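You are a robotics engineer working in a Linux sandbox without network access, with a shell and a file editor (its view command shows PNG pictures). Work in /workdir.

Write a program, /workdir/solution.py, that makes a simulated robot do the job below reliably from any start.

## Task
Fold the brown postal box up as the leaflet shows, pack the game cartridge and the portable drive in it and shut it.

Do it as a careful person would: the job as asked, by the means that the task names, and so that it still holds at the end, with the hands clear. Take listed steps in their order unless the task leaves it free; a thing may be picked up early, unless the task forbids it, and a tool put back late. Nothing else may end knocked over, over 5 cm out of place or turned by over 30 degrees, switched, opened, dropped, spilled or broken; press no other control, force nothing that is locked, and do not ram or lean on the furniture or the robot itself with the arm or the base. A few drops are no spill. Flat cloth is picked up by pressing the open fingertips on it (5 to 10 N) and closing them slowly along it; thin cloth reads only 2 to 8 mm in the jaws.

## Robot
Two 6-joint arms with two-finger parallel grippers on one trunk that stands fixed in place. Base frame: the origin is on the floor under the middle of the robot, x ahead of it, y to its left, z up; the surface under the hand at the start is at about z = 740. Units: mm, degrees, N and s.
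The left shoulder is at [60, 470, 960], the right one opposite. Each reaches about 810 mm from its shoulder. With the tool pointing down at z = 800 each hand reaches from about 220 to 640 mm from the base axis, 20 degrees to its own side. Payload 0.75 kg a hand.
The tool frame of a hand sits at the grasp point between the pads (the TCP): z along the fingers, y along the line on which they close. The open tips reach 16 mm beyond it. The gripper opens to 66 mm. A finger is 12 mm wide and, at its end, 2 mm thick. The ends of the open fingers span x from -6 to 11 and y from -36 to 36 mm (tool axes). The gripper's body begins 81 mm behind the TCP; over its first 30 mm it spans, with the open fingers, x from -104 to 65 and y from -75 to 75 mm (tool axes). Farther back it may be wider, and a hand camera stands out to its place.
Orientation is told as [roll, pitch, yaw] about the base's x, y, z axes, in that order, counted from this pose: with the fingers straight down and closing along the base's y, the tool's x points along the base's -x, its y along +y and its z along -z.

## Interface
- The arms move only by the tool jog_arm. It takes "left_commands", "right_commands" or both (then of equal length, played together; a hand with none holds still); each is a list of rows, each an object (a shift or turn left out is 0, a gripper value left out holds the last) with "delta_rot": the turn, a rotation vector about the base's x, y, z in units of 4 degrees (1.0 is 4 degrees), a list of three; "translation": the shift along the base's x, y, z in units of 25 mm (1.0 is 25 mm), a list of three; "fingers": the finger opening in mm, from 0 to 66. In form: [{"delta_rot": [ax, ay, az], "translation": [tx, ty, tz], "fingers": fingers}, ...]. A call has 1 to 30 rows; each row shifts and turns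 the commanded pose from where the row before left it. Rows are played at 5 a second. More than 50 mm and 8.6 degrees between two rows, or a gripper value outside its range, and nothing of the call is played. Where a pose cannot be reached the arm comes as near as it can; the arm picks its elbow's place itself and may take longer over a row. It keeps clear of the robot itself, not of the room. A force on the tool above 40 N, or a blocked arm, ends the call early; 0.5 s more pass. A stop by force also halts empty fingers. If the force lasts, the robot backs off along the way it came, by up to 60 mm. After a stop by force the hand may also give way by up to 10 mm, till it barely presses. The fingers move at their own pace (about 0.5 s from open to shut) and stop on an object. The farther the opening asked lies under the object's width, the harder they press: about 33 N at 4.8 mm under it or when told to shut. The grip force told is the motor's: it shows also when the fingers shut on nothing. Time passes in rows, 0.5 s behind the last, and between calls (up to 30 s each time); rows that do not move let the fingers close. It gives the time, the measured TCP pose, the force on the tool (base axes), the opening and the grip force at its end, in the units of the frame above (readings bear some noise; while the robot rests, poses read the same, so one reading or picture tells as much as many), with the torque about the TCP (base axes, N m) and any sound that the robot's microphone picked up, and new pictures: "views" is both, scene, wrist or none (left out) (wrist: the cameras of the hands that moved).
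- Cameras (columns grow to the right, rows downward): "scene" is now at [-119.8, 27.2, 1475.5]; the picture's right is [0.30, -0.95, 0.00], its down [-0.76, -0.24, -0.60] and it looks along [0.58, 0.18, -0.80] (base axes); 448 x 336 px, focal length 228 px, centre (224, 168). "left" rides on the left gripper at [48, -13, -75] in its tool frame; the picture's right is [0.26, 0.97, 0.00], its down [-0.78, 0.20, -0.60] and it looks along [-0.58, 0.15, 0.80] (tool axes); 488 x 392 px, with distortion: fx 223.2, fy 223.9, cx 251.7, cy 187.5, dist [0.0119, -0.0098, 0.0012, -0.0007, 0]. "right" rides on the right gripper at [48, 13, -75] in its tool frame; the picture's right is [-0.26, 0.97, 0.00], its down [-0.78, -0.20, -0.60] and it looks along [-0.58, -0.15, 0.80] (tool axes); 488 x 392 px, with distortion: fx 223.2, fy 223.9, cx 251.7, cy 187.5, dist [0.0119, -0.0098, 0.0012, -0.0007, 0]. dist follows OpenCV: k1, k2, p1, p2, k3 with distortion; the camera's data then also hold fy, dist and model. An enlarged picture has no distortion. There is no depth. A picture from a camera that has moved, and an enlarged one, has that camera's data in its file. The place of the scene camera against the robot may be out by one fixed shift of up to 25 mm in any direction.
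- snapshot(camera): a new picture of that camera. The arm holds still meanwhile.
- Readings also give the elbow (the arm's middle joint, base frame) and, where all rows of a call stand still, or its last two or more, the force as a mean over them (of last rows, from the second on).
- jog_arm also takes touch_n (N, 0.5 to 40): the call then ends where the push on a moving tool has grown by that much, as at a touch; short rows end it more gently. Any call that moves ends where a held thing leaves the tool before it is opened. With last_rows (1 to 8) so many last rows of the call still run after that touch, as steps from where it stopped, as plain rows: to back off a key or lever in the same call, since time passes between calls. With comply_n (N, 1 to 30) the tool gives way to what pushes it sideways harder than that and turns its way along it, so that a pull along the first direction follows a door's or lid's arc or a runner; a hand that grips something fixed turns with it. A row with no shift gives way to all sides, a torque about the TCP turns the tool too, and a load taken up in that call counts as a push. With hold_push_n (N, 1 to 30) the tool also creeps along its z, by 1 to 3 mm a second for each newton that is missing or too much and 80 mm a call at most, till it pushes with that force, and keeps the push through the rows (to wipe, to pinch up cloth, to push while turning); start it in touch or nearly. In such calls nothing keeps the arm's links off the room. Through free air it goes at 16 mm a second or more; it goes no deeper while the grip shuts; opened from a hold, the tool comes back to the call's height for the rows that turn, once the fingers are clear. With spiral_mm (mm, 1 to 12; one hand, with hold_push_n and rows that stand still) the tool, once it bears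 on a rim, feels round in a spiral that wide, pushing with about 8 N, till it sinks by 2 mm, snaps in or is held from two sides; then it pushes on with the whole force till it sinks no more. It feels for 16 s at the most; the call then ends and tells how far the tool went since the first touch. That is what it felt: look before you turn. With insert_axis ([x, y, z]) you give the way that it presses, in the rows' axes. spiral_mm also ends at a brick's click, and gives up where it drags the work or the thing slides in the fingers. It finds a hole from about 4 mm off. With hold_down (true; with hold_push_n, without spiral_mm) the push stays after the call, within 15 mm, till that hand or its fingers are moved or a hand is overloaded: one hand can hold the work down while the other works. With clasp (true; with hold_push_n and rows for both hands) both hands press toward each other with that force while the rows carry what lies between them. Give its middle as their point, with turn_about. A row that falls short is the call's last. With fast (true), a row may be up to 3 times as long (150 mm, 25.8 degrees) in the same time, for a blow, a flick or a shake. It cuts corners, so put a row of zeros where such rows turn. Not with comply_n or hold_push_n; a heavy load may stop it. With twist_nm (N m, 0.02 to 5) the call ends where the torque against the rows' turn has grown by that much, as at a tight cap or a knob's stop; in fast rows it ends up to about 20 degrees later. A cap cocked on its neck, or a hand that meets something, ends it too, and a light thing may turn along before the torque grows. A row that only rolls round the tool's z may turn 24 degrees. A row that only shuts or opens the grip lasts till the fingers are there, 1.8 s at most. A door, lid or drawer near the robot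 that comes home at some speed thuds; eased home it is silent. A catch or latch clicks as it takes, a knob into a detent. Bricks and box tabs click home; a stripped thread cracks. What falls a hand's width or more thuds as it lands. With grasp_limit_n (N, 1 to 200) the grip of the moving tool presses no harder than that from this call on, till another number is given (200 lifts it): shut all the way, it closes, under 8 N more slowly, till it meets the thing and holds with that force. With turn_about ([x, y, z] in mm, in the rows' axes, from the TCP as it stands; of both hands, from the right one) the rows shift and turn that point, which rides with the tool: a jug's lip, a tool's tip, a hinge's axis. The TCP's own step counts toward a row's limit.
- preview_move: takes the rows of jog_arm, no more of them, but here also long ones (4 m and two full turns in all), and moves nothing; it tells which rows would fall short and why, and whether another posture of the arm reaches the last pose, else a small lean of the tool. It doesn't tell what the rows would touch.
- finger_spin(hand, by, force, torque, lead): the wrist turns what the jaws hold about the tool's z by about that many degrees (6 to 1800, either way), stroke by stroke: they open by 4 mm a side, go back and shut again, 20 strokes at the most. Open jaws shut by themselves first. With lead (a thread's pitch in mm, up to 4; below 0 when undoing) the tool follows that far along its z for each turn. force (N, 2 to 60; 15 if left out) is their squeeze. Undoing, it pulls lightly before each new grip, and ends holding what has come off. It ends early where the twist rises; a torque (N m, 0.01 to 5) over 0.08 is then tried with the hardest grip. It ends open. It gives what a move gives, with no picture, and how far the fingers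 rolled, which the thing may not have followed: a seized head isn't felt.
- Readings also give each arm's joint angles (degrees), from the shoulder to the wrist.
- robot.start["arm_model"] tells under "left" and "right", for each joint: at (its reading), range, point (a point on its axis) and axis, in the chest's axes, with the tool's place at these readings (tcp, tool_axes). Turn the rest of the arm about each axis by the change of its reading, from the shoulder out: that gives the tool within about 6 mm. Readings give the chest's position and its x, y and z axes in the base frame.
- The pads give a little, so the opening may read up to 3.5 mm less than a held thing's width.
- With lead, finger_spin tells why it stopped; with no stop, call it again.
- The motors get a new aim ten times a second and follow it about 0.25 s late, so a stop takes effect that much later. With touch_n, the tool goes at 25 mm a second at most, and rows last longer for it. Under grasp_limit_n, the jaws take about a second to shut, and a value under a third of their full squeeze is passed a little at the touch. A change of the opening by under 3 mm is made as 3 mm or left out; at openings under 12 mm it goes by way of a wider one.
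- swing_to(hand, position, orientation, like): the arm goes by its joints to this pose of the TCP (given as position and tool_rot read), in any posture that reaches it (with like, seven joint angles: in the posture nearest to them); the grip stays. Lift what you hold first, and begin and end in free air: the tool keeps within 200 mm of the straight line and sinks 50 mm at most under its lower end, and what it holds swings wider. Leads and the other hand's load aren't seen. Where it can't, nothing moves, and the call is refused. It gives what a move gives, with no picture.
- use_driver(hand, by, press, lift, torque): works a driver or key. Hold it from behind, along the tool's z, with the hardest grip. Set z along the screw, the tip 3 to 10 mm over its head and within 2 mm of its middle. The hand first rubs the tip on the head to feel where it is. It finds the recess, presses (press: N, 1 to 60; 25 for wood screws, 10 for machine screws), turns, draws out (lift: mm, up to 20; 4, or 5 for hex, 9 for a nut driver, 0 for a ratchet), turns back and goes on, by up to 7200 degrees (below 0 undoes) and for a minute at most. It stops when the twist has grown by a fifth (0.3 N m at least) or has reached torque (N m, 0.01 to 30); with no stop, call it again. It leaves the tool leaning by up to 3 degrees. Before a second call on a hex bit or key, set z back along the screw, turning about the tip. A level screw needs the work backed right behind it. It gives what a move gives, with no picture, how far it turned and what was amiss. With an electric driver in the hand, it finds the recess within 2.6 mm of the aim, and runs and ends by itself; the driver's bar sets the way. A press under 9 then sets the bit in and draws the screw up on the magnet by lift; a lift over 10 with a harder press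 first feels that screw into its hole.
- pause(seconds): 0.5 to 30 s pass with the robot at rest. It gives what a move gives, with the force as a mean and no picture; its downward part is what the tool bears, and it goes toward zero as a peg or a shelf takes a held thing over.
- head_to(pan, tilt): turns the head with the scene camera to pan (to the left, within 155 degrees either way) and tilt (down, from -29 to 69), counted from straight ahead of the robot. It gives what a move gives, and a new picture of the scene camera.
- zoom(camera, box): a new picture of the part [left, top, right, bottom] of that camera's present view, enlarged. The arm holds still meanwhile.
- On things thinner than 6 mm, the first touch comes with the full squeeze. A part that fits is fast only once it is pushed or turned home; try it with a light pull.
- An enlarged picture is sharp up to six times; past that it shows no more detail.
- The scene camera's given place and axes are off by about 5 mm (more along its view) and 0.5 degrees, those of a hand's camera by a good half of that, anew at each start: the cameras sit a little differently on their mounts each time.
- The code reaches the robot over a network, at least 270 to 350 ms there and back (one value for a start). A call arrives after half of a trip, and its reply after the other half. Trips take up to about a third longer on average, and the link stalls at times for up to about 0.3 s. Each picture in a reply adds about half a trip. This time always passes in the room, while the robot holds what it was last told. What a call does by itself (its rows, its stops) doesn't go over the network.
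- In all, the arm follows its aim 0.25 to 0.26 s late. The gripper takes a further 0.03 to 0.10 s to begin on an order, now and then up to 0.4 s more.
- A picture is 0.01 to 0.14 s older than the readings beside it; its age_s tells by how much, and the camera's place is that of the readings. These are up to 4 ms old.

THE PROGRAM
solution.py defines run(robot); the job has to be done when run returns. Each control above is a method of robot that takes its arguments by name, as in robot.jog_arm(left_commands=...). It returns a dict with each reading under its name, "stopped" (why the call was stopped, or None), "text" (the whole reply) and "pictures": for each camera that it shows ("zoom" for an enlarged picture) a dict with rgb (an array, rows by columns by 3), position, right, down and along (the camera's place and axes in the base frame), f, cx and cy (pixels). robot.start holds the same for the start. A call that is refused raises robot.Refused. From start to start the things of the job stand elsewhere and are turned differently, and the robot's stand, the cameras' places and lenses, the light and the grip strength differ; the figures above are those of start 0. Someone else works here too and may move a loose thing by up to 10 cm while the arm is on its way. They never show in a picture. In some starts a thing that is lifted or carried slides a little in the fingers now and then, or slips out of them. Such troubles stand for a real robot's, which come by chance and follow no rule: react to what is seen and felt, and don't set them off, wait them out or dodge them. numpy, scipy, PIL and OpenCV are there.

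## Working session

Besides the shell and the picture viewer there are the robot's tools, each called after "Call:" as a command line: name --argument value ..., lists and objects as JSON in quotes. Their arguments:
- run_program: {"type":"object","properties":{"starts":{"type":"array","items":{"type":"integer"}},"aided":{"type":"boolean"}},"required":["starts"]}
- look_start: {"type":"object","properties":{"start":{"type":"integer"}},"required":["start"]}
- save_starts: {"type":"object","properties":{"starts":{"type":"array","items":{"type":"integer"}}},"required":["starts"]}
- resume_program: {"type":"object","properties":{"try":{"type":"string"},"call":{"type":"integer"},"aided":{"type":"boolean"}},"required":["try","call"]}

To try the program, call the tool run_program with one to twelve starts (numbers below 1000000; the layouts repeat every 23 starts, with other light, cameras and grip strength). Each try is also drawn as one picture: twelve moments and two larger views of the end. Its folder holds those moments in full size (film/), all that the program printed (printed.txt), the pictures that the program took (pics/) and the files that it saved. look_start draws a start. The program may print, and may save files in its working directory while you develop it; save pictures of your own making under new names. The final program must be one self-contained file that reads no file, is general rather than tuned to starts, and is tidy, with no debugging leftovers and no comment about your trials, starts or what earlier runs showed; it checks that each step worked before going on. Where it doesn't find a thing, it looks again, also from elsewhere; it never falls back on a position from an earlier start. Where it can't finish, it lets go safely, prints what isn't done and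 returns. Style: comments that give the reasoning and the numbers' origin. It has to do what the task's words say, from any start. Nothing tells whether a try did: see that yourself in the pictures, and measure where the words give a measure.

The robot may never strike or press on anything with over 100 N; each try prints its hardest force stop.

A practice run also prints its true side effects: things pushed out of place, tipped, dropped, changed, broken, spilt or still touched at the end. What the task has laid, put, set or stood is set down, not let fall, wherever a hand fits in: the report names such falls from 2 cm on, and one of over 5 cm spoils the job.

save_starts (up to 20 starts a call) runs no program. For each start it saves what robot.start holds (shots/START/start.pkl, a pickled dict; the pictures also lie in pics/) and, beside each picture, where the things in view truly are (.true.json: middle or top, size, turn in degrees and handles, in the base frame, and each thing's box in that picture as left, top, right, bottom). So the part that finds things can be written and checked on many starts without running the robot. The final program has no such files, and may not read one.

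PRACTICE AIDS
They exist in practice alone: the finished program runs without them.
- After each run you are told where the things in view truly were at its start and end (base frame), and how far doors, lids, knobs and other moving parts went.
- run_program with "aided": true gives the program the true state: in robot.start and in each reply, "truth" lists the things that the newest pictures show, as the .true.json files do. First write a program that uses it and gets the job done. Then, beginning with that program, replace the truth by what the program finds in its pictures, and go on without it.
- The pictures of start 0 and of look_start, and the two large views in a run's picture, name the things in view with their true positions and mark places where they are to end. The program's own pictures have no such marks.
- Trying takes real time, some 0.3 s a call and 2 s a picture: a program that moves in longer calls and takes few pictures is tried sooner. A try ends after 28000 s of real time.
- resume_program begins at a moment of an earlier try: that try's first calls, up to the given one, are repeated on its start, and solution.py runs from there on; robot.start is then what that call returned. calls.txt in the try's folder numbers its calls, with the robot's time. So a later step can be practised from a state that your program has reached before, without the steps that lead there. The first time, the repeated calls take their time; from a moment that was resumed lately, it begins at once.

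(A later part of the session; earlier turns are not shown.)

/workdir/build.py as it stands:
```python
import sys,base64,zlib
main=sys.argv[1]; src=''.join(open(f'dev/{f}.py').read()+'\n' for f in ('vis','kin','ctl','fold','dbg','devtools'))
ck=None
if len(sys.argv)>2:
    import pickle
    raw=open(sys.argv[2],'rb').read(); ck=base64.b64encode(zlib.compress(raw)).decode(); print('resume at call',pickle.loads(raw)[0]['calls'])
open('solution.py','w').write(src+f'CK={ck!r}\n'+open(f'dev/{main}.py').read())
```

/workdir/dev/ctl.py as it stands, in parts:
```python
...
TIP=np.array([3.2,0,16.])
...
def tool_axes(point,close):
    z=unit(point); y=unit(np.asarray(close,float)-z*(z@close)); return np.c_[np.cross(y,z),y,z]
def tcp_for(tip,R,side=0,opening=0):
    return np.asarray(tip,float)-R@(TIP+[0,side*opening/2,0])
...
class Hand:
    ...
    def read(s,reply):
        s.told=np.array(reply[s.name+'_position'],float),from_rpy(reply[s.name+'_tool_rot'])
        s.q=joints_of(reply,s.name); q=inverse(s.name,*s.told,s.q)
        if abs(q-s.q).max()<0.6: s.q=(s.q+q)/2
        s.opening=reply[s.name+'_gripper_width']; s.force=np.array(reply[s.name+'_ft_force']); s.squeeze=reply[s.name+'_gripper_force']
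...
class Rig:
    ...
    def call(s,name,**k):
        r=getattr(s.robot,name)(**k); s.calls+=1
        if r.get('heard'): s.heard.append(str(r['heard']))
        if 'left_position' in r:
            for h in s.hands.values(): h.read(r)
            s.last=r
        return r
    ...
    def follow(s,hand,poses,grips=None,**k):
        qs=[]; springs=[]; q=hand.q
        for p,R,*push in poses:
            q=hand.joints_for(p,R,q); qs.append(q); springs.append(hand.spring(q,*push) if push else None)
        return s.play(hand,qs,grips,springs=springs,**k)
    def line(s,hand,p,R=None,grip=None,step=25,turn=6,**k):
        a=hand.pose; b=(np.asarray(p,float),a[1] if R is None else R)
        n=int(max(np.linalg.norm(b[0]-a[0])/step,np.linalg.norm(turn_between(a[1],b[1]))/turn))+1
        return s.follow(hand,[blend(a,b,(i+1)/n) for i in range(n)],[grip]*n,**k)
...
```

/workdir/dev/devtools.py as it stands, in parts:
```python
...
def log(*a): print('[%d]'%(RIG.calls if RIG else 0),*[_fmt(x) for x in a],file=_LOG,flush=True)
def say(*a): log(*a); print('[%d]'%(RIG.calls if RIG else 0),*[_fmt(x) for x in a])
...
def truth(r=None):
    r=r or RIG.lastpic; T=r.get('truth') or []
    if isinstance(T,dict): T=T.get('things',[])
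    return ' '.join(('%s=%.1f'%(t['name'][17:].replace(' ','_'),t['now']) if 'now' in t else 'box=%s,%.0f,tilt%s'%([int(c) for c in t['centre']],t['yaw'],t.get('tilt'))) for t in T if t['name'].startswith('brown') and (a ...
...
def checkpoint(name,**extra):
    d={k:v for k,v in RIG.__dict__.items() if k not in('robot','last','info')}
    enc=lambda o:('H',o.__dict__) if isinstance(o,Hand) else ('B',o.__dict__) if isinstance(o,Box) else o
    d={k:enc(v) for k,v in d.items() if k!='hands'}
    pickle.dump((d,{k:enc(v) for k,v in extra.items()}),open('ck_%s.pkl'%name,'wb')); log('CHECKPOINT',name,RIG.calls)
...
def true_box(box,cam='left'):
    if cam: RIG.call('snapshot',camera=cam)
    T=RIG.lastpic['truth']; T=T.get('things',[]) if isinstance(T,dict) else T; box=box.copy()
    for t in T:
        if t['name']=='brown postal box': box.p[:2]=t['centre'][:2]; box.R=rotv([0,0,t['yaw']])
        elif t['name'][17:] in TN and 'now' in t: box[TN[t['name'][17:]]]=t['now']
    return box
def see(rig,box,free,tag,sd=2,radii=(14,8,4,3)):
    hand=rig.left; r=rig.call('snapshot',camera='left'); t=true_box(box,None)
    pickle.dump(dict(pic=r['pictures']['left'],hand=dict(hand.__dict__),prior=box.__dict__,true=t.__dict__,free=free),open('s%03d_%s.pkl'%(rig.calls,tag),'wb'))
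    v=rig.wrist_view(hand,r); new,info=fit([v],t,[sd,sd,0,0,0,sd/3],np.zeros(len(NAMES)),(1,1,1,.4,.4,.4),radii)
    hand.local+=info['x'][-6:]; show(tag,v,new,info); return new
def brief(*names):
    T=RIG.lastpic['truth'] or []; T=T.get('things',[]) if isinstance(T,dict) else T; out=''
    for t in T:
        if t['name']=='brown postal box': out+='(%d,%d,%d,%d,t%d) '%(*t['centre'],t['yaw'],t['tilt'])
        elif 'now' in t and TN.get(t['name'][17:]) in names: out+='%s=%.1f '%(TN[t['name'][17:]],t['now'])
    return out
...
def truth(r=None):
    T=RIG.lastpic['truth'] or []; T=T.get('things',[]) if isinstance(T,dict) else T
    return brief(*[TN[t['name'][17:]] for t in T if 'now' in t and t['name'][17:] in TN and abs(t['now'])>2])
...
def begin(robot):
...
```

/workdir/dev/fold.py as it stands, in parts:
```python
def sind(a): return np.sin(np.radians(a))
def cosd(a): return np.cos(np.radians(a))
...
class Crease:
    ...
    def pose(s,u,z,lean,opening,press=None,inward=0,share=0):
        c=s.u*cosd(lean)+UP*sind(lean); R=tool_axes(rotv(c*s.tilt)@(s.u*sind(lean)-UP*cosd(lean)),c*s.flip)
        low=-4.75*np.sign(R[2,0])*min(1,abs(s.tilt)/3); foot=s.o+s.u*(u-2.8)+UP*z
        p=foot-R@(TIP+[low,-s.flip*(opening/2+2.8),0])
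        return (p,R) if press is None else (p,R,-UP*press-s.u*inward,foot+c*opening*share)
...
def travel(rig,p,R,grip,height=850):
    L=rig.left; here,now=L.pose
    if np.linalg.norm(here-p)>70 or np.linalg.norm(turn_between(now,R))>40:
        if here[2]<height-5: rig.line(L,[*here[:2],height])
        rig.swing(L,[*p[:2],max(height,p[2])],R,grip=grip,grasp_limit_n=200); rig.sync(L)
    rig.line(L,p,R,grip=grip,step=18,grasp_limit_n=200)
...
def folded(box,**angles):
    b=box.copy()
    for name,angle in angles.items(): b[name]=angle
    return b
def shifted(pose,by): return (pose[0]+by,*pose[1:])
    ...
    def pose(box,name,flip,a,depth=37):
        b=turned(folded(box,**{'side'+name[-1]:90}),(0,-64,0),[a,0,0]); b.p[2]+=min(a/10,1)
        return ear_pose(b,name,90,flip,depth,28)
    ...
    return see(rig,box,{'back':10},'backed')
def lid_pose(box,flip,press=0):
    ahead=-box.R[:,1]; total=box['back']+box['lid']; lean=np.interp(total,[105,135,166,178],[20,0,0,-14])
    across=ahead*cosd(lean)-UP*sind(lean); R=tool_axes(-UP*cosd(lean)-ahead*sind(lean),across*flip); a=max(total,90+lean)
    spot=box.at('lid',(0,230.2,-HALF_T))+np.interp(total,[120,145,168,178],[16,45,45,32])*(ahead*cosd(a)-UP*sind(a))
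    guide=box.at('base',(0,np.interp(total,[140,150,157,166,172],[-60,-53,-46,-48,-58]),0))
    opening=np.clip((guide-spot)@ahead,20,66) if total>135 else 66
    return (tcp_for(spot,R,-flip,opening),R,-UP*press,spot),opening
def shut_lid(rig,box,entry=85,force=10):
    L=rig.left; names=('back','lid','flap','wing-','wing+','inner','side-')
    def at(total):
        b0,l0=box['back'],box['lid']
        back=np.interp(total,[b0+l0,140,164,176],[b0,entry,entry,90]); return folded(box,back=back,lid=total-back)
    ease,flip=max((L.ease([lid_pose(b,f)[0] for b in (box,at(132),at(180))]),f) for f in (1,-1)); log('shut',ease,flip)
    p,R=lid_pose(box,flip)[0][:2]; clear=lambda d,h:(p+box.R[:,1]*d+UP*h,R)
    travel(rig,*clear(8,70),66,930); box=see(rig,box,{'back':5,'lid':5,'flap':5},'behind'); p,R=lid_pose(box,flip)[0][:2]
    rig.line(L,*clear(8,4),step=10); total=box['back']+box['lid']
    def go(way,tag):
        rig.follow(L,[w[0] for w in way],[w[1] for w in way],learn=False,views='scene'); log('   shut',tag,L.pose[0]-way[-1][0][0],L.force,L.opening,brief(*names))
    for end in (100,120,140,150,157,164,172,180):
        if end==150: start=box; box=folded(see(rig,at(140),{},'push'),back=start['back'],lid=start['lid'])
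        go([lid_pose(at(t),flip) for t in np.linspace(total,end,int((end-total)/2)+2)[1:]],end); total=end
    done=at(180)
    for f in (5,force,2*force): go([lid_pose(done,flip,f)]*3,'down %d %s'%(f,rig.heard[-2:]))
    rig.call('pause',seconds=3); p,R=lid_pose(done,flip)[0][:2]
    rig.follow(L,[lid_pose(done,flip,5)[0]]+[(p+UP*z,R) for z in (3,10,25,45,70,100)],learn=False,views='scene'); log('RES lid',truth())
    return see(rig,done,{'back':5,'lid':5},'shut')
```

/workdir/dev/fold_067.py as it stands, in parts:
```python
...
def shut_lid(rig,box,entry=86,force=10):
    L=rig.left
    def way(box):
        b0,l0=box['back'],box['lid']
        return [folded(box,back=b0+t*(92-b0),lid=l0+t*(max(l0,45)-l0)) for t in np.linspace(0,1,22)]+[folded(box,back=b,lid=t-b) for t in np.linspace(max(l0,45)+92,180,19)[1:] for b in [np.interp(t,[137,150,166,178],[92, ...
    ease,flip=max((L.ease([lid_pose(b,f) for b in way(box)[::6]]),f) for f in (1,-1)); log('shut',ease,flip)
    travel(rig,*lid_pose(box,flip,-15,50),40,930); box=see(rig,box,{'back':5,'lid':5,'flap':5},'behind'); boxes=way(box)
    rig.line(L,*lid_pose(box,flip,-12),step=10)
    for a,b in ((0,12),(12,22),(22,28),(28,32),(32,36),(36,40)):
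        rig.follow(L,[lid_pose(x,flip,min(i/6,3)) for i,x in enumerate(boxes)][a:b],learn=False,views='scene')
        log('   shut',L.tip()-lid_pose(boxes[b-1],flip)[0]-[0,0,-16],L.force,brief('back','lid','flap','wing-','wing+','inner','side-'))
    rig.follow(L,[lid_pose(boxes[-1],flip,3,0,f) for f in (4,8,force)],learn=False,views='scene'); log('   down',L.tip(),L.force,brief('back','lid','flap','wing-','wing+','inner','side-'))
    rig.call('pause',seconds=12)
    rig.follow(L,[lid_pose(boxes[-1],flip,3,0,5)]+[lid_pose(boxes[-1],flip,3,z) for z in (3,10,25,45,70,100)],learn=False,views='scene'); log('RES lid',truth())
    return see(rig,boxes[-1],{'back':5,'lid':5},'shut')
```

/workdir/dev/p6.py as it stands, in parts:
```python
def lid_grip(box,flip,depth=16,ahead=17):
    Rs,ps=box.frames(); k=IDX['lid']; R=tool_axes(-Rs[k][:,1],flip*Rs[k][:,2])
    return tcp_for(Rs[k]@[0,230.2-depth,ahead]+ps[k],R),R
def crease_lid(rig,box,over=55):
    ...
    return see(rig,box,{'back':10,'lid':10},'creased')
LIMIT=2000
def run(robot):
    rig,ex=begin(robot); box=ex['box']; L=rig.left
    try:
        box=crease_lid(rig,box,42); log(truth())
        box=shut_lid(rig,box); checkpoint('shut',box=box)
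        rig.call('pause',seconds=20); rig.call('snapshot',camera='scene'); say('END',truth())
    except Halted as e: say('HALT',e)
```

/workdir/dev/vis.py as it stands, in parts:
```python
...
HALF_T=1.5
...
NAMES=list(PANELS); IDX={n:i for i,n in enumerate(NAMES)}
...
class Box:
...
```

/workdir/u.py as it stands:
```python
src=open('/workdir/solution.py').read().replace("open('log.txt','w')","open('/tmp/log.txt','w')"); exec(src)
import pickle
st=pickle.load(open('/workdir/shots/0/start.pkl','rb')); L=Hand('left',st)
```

```bash
cd /workdir; python3 - <<'E'
s=open('dev/fold.py').read(); old=open('dev/fold_067.py').read()
i=s.index('def lid_pose')
s=s[:i]+'''def vee(box,flip,a=28,b=28,lean=None,opening=None,press=0):
    rear=box.at('lid',(0,230.2-a,-HALF_T)); chord=box.at('flap',(0,230.2+b,-HALF_T))-rear; ahead=-box.R[:,1]
    if lean is None: lean=np.degrees(np.arctan2(chord[2],chord@ahead))
    if opening is None: opening=np.linalg.norm(chord)
    R=tool_axes(-UP*cosd(lean)+ahead*sind(lean),(ahead*cosd(lean)+UP*sind(lean))*flip)
    return (tcp_for(rear,R,-flip,opening),R,-UP*press,rear+chord/2),opening
def shut_lid(rig,box,entry=87,over=104):
    L=rig.left; names=('back','lid','flap','wing-','wing+','inner','side-')
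    def at(total,flap=None):
        b0,l0=box['back'],box['lid']
        back=np.interp(total,[b0+l0,135,164,176],[b0,entry,entry,90]); return folded(box,back=back,lid=total-back,flap=box['flap'] if flap is None else flap)
    upright=max(100,box['back']+box['lid']+8)
    first=lambda flip:vee(box,flip,20,lean=50,opening=66)[0]
    ease,flip=max((L.ease([first(f),vee(at(upright),f,lean=65)[0]]+[vee(at(t,over),f)[0] for t in (100,130,165)]),f) for f in (1,-1)); log('shut',ease,flip)
    p,R=first(flip)[:2]
    travel(rig,p-R[:,2]*65,R,66,930); box=see(rig,box,{'back':5,'lid':5,'flap':5},'behind'); p,R=first(flip)[:2]
    rig.line(L,p-R[:,2]*10,R,step=10); total=box['back']+box['lid']
    def go(way,tag,under=0,**k):
        rig.follow(L,[w[0] for w in way],[w[1]-under for w in way],learn=False,views='scene',**k); log('   shut',tag,L.pose[0]-way[-1][0][0],L.force,'%.1f'%way[-1][1],L.opening,L.squeeze,brief(*names))
    flap=box['flap']; clear=180-upright-flap/2+12
    go([vee(at(total+t*(upright-total)),flip,20+8*t,lean=50+t*(clear-50),opening=66) for t in np.linspace(0,1,14)],'up')
    span=vee(at(upright),flip)[1]
    go([vee(at(upright),flip,lean=clear,opening=span)]*3+[vee(at(upright),flip,lean=clear-d,opening=span) for d in (4,8,12)],'land')
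    way=[vee(at(upright,f),flip,press=np.interp(f,[flap,flap+10,over],[2,5,8])) for f in np.linspace(flap,over,15)]
    for i in (0,5,10): go(way[i:i+5],'fold',2)
    total=upright
    for end in (120,140,150,157,164):
        go([vee(at(t,over),flip,press=np.interp(t,[upright,125],[6,1.5])) for t in np.linspace(total,end,int((end-total)/2)+2)[1:]],end,2); total=end
    (p,R,*_),span=vee(at(164,over),flip); lean=180-164-over/2
    go([vee(at(t,90),flip,lean=np.interp(t,[164,166,174,180],[lean,lean*0.7,0,12]),opening=np.interp(t,[164,167,174],[span,span+4,span]),press=np.interp(t,[164,170],[2,5])) for t in np.linspace(164,180,12)[1:]],180)
    done=at(180,90)
    go([vee(done,flip,lean=12,opening=span,press=6)]*3,'down')
    rig.call('pause',seconds=10); p,R=vee(done,flip,lean=12,opening=span)[0][:2]
    rig.follow(L,[(p+UP*z,R) for z in (0,3,10,25,45,70,100)],learn=False,views='scene'); log('RES lid',truth())
    return see(rig,done,{'back':5,'lid':5},'shut')
'''
open('dev/fold.py','w').write(s)
c=old[old.index('def lid_grip'):].replace('def shut_lid','def spoil')
c=c[:c.index("    for a,b in ((0,12)")]+'''    rig.follow(L,[lid_pose(x,flip,min(i/6,3)) for i,x in enumerate(boxes)][:34],learn=False,views='scene'); log(truth())
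    for x in boxes[34:]:
        rig.follow(L,[lid_pose(x,flip,3)],learn=False,views='scene'); now=true_box(box,None); log('  spoil',truth())
        if now['flap']<45: break
    back=[lid_pose(x,flip,-2,3) for x in boxes[:35][::-2]]
    rig.follow(L,back+[shifted(back[-1],[0,25,z]) for z in (10,40,70)],learn=False)
    rig.call('snapshot',camera='scene'); return see(rig,true_box(box,None),{},'spoilt')
'''
open('dev/p6.py','w').write(c+'''LIMIT=2000
def run(robot):
    rig,ex=begin(robot); box=ex['box']; L=rig.left
    try:
        box=crease_lid(rig,box); log(truth()); box=spoil(rig,box,89); log(truth())
        box=shut_lid(rig,box); checkpoint('shut',box=box)
        for _ in range(2): rig.call('pause',seconds=20); rig.call('snapshot',camera='scene'); say('END',truth())
    except Halted as e: say('HALT',e)
''')
E
python3 build.py p6 runs/067_start6/ck_packed.pkl; cat > /tmp/g.py <<'E'
exec(open('u.py').read())
b=Box(415,230,0)
for n in NAMES[1:]: b[n]=90
for back,lid,flap in ((50,45,57),(55,45,57),(55,45,104),(75,45,104),(87,55,104),(87,72,104),(87,77,104)):
    x=folded(b,back=back,lid=lid,flap=flap); (p,R,*_),g=vee(x,1); print(back,lid,[(p+R@(TIP+[0,s*g/2,0])-[415,230,740])[1:] for s in(-1,1)],x.at('lid',(0,230.2,-1.5))[1:]-[230,740],x.at('flap',(0,269.4,-1.5))[1:]-[230,740],round(g),R[:,2].round(2).tolist(),[round(L.ease([vee(x,f)[0]])) for f in (1,-1)])
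E
python3 /tmp/g.py
```

```text
resume at call 353
50 45 [array([ 88.6, 128.2]), array([ 60.6, 170.5])] [ 86.1 156.1] [ 50.7 175.7] 51 [-0.0, -0.83, -0.55] [38, 52]
55 45 [array([ 77.4, 129.9]), array([ 45.9, 169.5])] [ 72.6 157.5] [ 35.6 173.9] 51 [-0.0, -0.78, -0.62] [32, 49]
55 45 [array([ 77.4, 129.9]), array([ 44.9, 147.2])] [ 72.6 157.5] [ 34.7 142.6] 37 [-0.0, -0.47, -0.88] [3, 39]
75 45 [array([ 32.7, 126.7]), array([ -3.8, 131.9])] [ 18.7 151. ] [-11.8 124.1] 37 [-0.0, -0.14, -0.99] [20, 42]
87 55 [array([ -3.6, 106.2]), array([-39.3,  97.3])] [-25.6 123.4] [-43.9  87. ] 37 [0.0, 0.24, -0.97] [39, 39]
87 72 [array([-17.1,  83.2]), array([-48.6,  64.2])] [-43.2  93.3] [-50.   53.1] 37 [0.0, 0.52, -0.86] [26, 25]
87 77 [array([-19.7,  75.8]), array([-49.5,  54.2])] [-46.6  83.5] [-49.9  43. ] 37 [0.0, 0.59, -0.81] [21, 20]
```

Call:
resume_program --try "runs/067_start6" --call 353 --aided true

```text
start 6: the program ran to its end; ended at 763 s after 4 calls; force stops 0; side effects: none; picture: runs/072_start6/film.png
truly, at the start (base frame, mm): brown postal box middle [483.0, 377.0, 741.0], turned -54.0 degrees; game cartridge middle [324.0, -25.0, 748.0], turned 44.0 degrees; brown postal box inside top [485.0, 378.0, 743.0], turned -54.0 degrees; portable drive middle [462.0, 58.0, 748.0], turned -158.0 degrees; left lock ring middle [439.0, -820.0, 774.0], turned -90.0 degrees; new stick module middle [439.0, -820.0, 775.0], turned -89.0 degrees; gamepad faceplate middle [445.0, -840.0, 776.0], turned -90.0 degrees; modular gamepad shell middle [428.0, -840.0, 761.0], turned -90.0 degrees; network plug middle [434.0, -291.0, 746.0], turned -90.0 degrees; brown postal box left front ear middle [346.0, 414.0, 741.0], turned to -0.0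 degrees (shut 90.0, open 0.0); right lock ring middle [439.0, -860.0, 774.0], turned -90.0 degrees; brown postal box left side middle [419.0, 466.0, 741.0], turned to -0.0 degrees (shut 90.0, open 0.0); right stick module middle [439.0, -860.0, 775.0], turned -91.0 degrees; brown postal box front wall middle [412.0, 325.0, 741.0], turned to -0.0 degrees (shut 90.0, open 0.0); brown postal box left back ear middle [490.0, 518.0, 741.0], turned to 0.0 degrees (shut 90.0, open 0.0); brown postal box wall top middle [389.0, 309.0, 741.0], turned to -0.0 degrees (shut 90.0, open 0.0)
truly, at the end (base frame, mm): brown postal box middle [415.0, 254.0, 741.0], turned -5.0 degrees; game cartridge middle [382.0, 256.0, 751.0], turned -95.0 degrees; brown postal box inside top [415.0, 255.0, 743.0], turned -5.0 degrees; portable drive middle [450.0, 255.0, 751.0], turned -95.0 degrees; brown postal box lid flap middle [430.0, 437.0, 857.0], turned to 91.1 degrees (shut 90.0, open 0.0); brown postal box lid middle [427.0, 403.0, 806.0], turned to 0.2 degrees (shut 90.0, open 0.0); brown postal box right lid wing middle [508.0, 388.0, 822.0], turned to 90.8 degrees (shut 90.0, open 0.0); brown postal box left lid wing middle [346.0, 401.0, 822.0], turned to 92.7 degrees (shut 90.0, open 0.0); brown postal box back wall middle [422.0, 337.0, 756.0], turned to 36.9 degrees (shut 90.0, open 0.0); brown postal box right back ear middle [480.0, 310.0, 766.0], turned to 89.8 degrees (shut 90.0, open 0.0); brown postal box left back ear middle [361.0, 319.0, 766.0], turned to 89.0 degrees (shut 90.0, open 0.0); brown postal box right side middle [502.0, 247.0, 766.0], turned to 89.5 degrees (shut 90.0, open 0.0); brown postal box left side middle [329.0, 261.0, 766.0], turned to 89.4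 degrees (shut 90.0, open 0.0); brown postal box wall top middle [410.0, 193.0, 790.0], turned to 88.9 degrees (shut 90.0, open 0.0); brown postal box inner wall middle [411.0, 197.0, 766.0], turned to 90.2 degrees (shut 90.0, open 0.0); brown postal box front wall middle [410.0, 190.0, 766.0], turned to 89.4 degrees (shut 90.0, open 0.0)
truly, parts that move: brown postal box left front ear turns from 90 (shut) to 0 (open) degrees: -0 at the start, -0 to -0 on the way, -0 at the end; brown postal box left side turns from 90 (shut) to 0 (open) degrees: -0 at the start, -0 to 89.4 on the way, 89.4 at the end; brown postal box front wall turns from 90 (shut) to 0 (open) degrees: -0 at the start, -0 to 89.4 on the way, 89.4 at the end; brown postal box left back ear turns from 90 (shut) to 0 (open) degrees: 0 at the start, 0 to 89 on the way, 89 at the end; brown postal box wall top turns from 90 (shut) to 0 (open) degrees: -0 at the start, -0 to 88.9 on the way, 88.9 at the end; brown postal box right side turns from 90 (shut) to 0 (open) degrees: 89.5 at the start, 89.5 to 89.5 on the way, 89.5 at the end; brown postal box right front ear turns from 90 (shut) to 0 (open) degrees: 89.6 at the start, 89.6 to 89.6 on the way, 89.6 at the end; brown postal box inner wall turns from 90 (shut) to 0 (open) degrees: 90.2 at the start, 90.2 to 90.2 on the way, 90.2 at the end
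[357] HALT stopped in row 3 (left hand): the arm was blocked; the commanded pose is now the measured one
```

```bash
cd /workdir; d=$(ls -d runs/* | tail -1); echo $d; grep -v "see " $d/log.txt | cut -c1-200
```

```text
runs/072_start6
[353] lid 16.57 -1
[353] TEXT left joints allow a turn about the tool's z of: [100.0, -240.0] ['stopped', 'text', 'time', "left joints allow a turn about the tool's z of", 'head pan, tilt', 'truth', 'pictures']
[354] TEXT the left forearm leant on something, up to 10 N ['stopped', 'text', 'time', "left joints allow a turn about the tool's z of", 'the left forearm leant on something, up to 10 N', 'head pan, t
[356] TEXT stops so far: 1 ['stopped', 'text', 'time', "left joints allow a turn about the tool's z of", 'the left forearm leant on something, up to 18 N', 'head pan, tilt', 'stops so far', 'stopped i
[357] HALT stopped in row 3 (left hand): the arm was blocked; the commanded pose is now the measured one
```

```bash
cd /workdir; wc -l dev/*.py; cat dev/p6.py; cat dev/p1.py
```

```text
    41 dev/base.py
   147 dev/ctl.py
    13 dev/dbg.py
   101 dev/devtools.py
    24 dev/e1.py
    20 dev/e2.py
    22 dev/e3.py
   346 dev/fold.py
    97 dev/fold_045.py
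   150 dev/fold_049.py
   262 dev/fold_050.py
   284 dev/fold_052.py
   335 dev/fold_062.py
   349 dev/fold_067.py
    70 dev/fold_old.py
    32 dev/kin.py
    27 dev/p1.py
    22 dev/p2.py
    40 dev/p3.py
    27 dev/p4.py
    41 dev/p5.py
    46 dev/p6.py
    29 dev/u.py
   242 dev/vis.py
  2767 total
def lid_grip(box,flip,depth=16,ahead=17):
    Rs,ps=box.frames(); k=IDX['lid']; R=tool_axes(-Rs[k][:,1],flip*Rs[k][:,2])
    return tcp_for(Rs[k]@[0,230.2-depth,ahead]+ps[k],R),R
def crease_lid(rig,box,over=55):
    L=rig.left
    def way(box): return [folded(box,back=a) for a in np.linspace(box['back'],91,9)]+[folded(box,back=91,lid=a) for a in np.linspace(box['lid'],over,11)[1:]]
    ease,flip=max((L.ease([lid_grip(b,f) for b in way(box)[::2]]),f) for f in (1,-1)); log('lid',ease,flip)
    if ease<0: raise Halted('out of reach')
    travel(rig,*lid_grip(box,flip,-35),66,930); box=see(rig,box,{'back':5},'lid'); boxes=way(box)
    for d in (-8,16): rig.line(L,*lid_grip(box,flip,d),step=8)
    rig.follow(L,[lid_grip(box,flip)]*4,[0]*4,grasp_limit_n=10); log('  held',L.opening)
    def pushed(b,f): p,R=lid_grip(b,flip); return p,R,R[:,2]*f,p
    rig.follow(L,[pushed(b,np.interp(b['back'],[60,91],[0,5])) for b in boxes[:9]],learn=False,views='scene'); log('  up',L.opening,L.force,truth())
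    rig.follow(L,[pushed(b,np.interp(b['lid'],[20,45],[7,1])) for b in boxes[9:]],learn=False,views='scene'); log('  over',L.opening,L.force,truth())
    rig.call('pause',seconds=6); rest=folded(box,back=55,lid=0.64*over-6)
    rig.follow(L,[lid_grip(folded(box,back=91+t*(55-91),lid=over+t*(rest['lid']-over)),flip) for t in np.linspace(0,1,13)[1:]],learn=False)
    rig.follow(L,[lid_grip(rest,flip,d) for d in (16,16,16,5,-10,-25,-40)],[66]*7,grasp_limit_n=200)
    return see(rig,rest,{'back':10,'lid':10},'creased')
def lid_pose(box,flip,ahead=0,above=0,press=None):
    forward_=-box.R[:,1]; a=max(box['back']+box['lid'],106); R=tool_axes(-UP,box.R[:,0]*flip)
    corner=box.at('lid',(0,230.2,-HALF_T))+12*(forward_*cosd(a)-UP*sind(a))+forward_*ahead+UP*above
    p=tcp_for(corner-forward_*4.75*np.clip((180-a)/30,0,1),R)
    return (p,R) if press is None else (p,R,-UP*press,corner)
def spoil(rig,box,entry=86,force=10):
    L=rig.left
    def way(box):
        b0,l0=box['back'],box['lid']
        return [folded(box,back=b0+t*(92-b0),lid=l0+t*(max(l0,45)-l0)) for t in np.linspace(0,1,22)]+[folded(box,back=b,lid=t-b) for t in np.linspace(max(l0,45)+92,180,19)[1:] for b in [np.interp(t,[137,150,166,178],[92,entry,entry,90])]]
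    ease,flip=max((L.ease([lid_pose(b,f) for b in way(box)[::6]]),f) for f in (1,-1)); log('shut',ease,flip)
    travel(rig,*lid_pose(box,flip,-15,50),40,930); box=see(rig,box,{'back':5,'lid':5,'flap':5},'behind'); boxes=way(box)
    rig.line(L,*lid_pose(box,flip,-12),step=10)
    rig.follow(L,[lid_pose(x,flip,min(i/6,3)) for i,x in enumerate(boxes)][:34],learn=False,views='scene'); log(truth())
    for x in boxes[34:]:
        rig.follow(L,[lid_pose(x,flip,3)],learn=False,views='scene'); now=true_box(box,None); log('  spoil',truth())
        if now['flap']<45: break
    back=[lid_pose(x,flip,-2,3) for x in boxes[:35][::-2]]
    rig.follow(L,back+[shifted(back[-1],[0,25,z]) for z in (10,40,70)],learn=False)
    rig.call('snapshot',camera='scene'); return see(rig,true_box(box,None),{},'spoilt')
LIMIT=2000
def run(robot):
    rig,ex=begin(robot); box=ex['box']; L=rig.left
    try:
        box=crease_lid(rig,box); log(truth()); box=spoil(rig,box,89); log(truth())
        box=shut_lid(rig,box); checkpoint('shut',box=box)
        for _ in range(2): rig.call('pause',seconds=20); rig.call('snapshot',camera='scene'); say('END',truth())
    except Halted as e: say('HALT',e)
LIMIT=2700
def run(robot):
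    items={n:true_item(n,robot.start['truth']) for n in ('game cartridge','portable drive')} if not CK else None
    rig,ex=begin(robot); box=ex['box']; L=rig.left; variant=int(box.p[0]+box.p[1])%3
    try:
        names=sorted(('side-','side+'),key=lambda n:-prise_score(L,box,n)); log('RES first',names[0],[(round(prise_score(L,box,n)),round(facing(box,n))) for n in names])
        box=raise_panel(rig,box,names[0],79)
        if prise_score(L,box,names[1])<9: box=drag(rig,box,Box(354,370,-108))
        box=raise_panel(rig,box,names[1],79); goal=Box(420,315,-29); box=drag(rig,box,goal)
        checkpoint('sides',box=box)
        for name in ('front ear-','back ear-','back ear+','front ear+'): box=fold_ear(rig,box,name,150 if name[0]=='f' else 160)
        box=drag(rig,box,goal); checkpoint('ears',box=box); WATCH[:]=['top','inner','side-','side+']
        box=tip_forward(rig,box); box=bend_top(rig,box,Box(410,338,0)); box=roll_front(rig,box)
        checkpoint('rolled',box=box,items=items); WATCH[:]=[]
        if box['front']<80: return
        box=drag(rig,box,Box(400,320,-40)); box=drag(rig,box,Box(360,340,-100))
        for name in ('wing-','wing+'): box=raise_panel(rig,box,name,74)
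        box=drag(rig,box,Box(400,265,-10)); box=raise_panel(rig,box,'flap',88)
        box=drag(rig,box,Box(410,255,-6)); checkpoint('flaps',box=box,items=items)
        box=raise_back(rig,box); checkpoint('back',box=box,items=items)
        for (name,item),across in zip(sorted(items.items(),key=lambda x:np.hypot(x[1][0]-60,x[1][1]-470)),(-33,33)):
            box=pack(rig,box,name,item,54 if name[0]=='g' else 50,across)
        checkpoint('packed',box=box)
        box=crease_lid(rig,box); checkpoint('lifted',box=box); log('RES variant',(83,86,89)[variant])
        box=shut_lid(rig,box,(83,86,89)[variant]); checkpoint('shut',box=box)
        rig.call('pause',seconds=20); rig.call('snapshot',camera='scene'); say('END',truth())
    except Halted as e: say('HALT',e)
```

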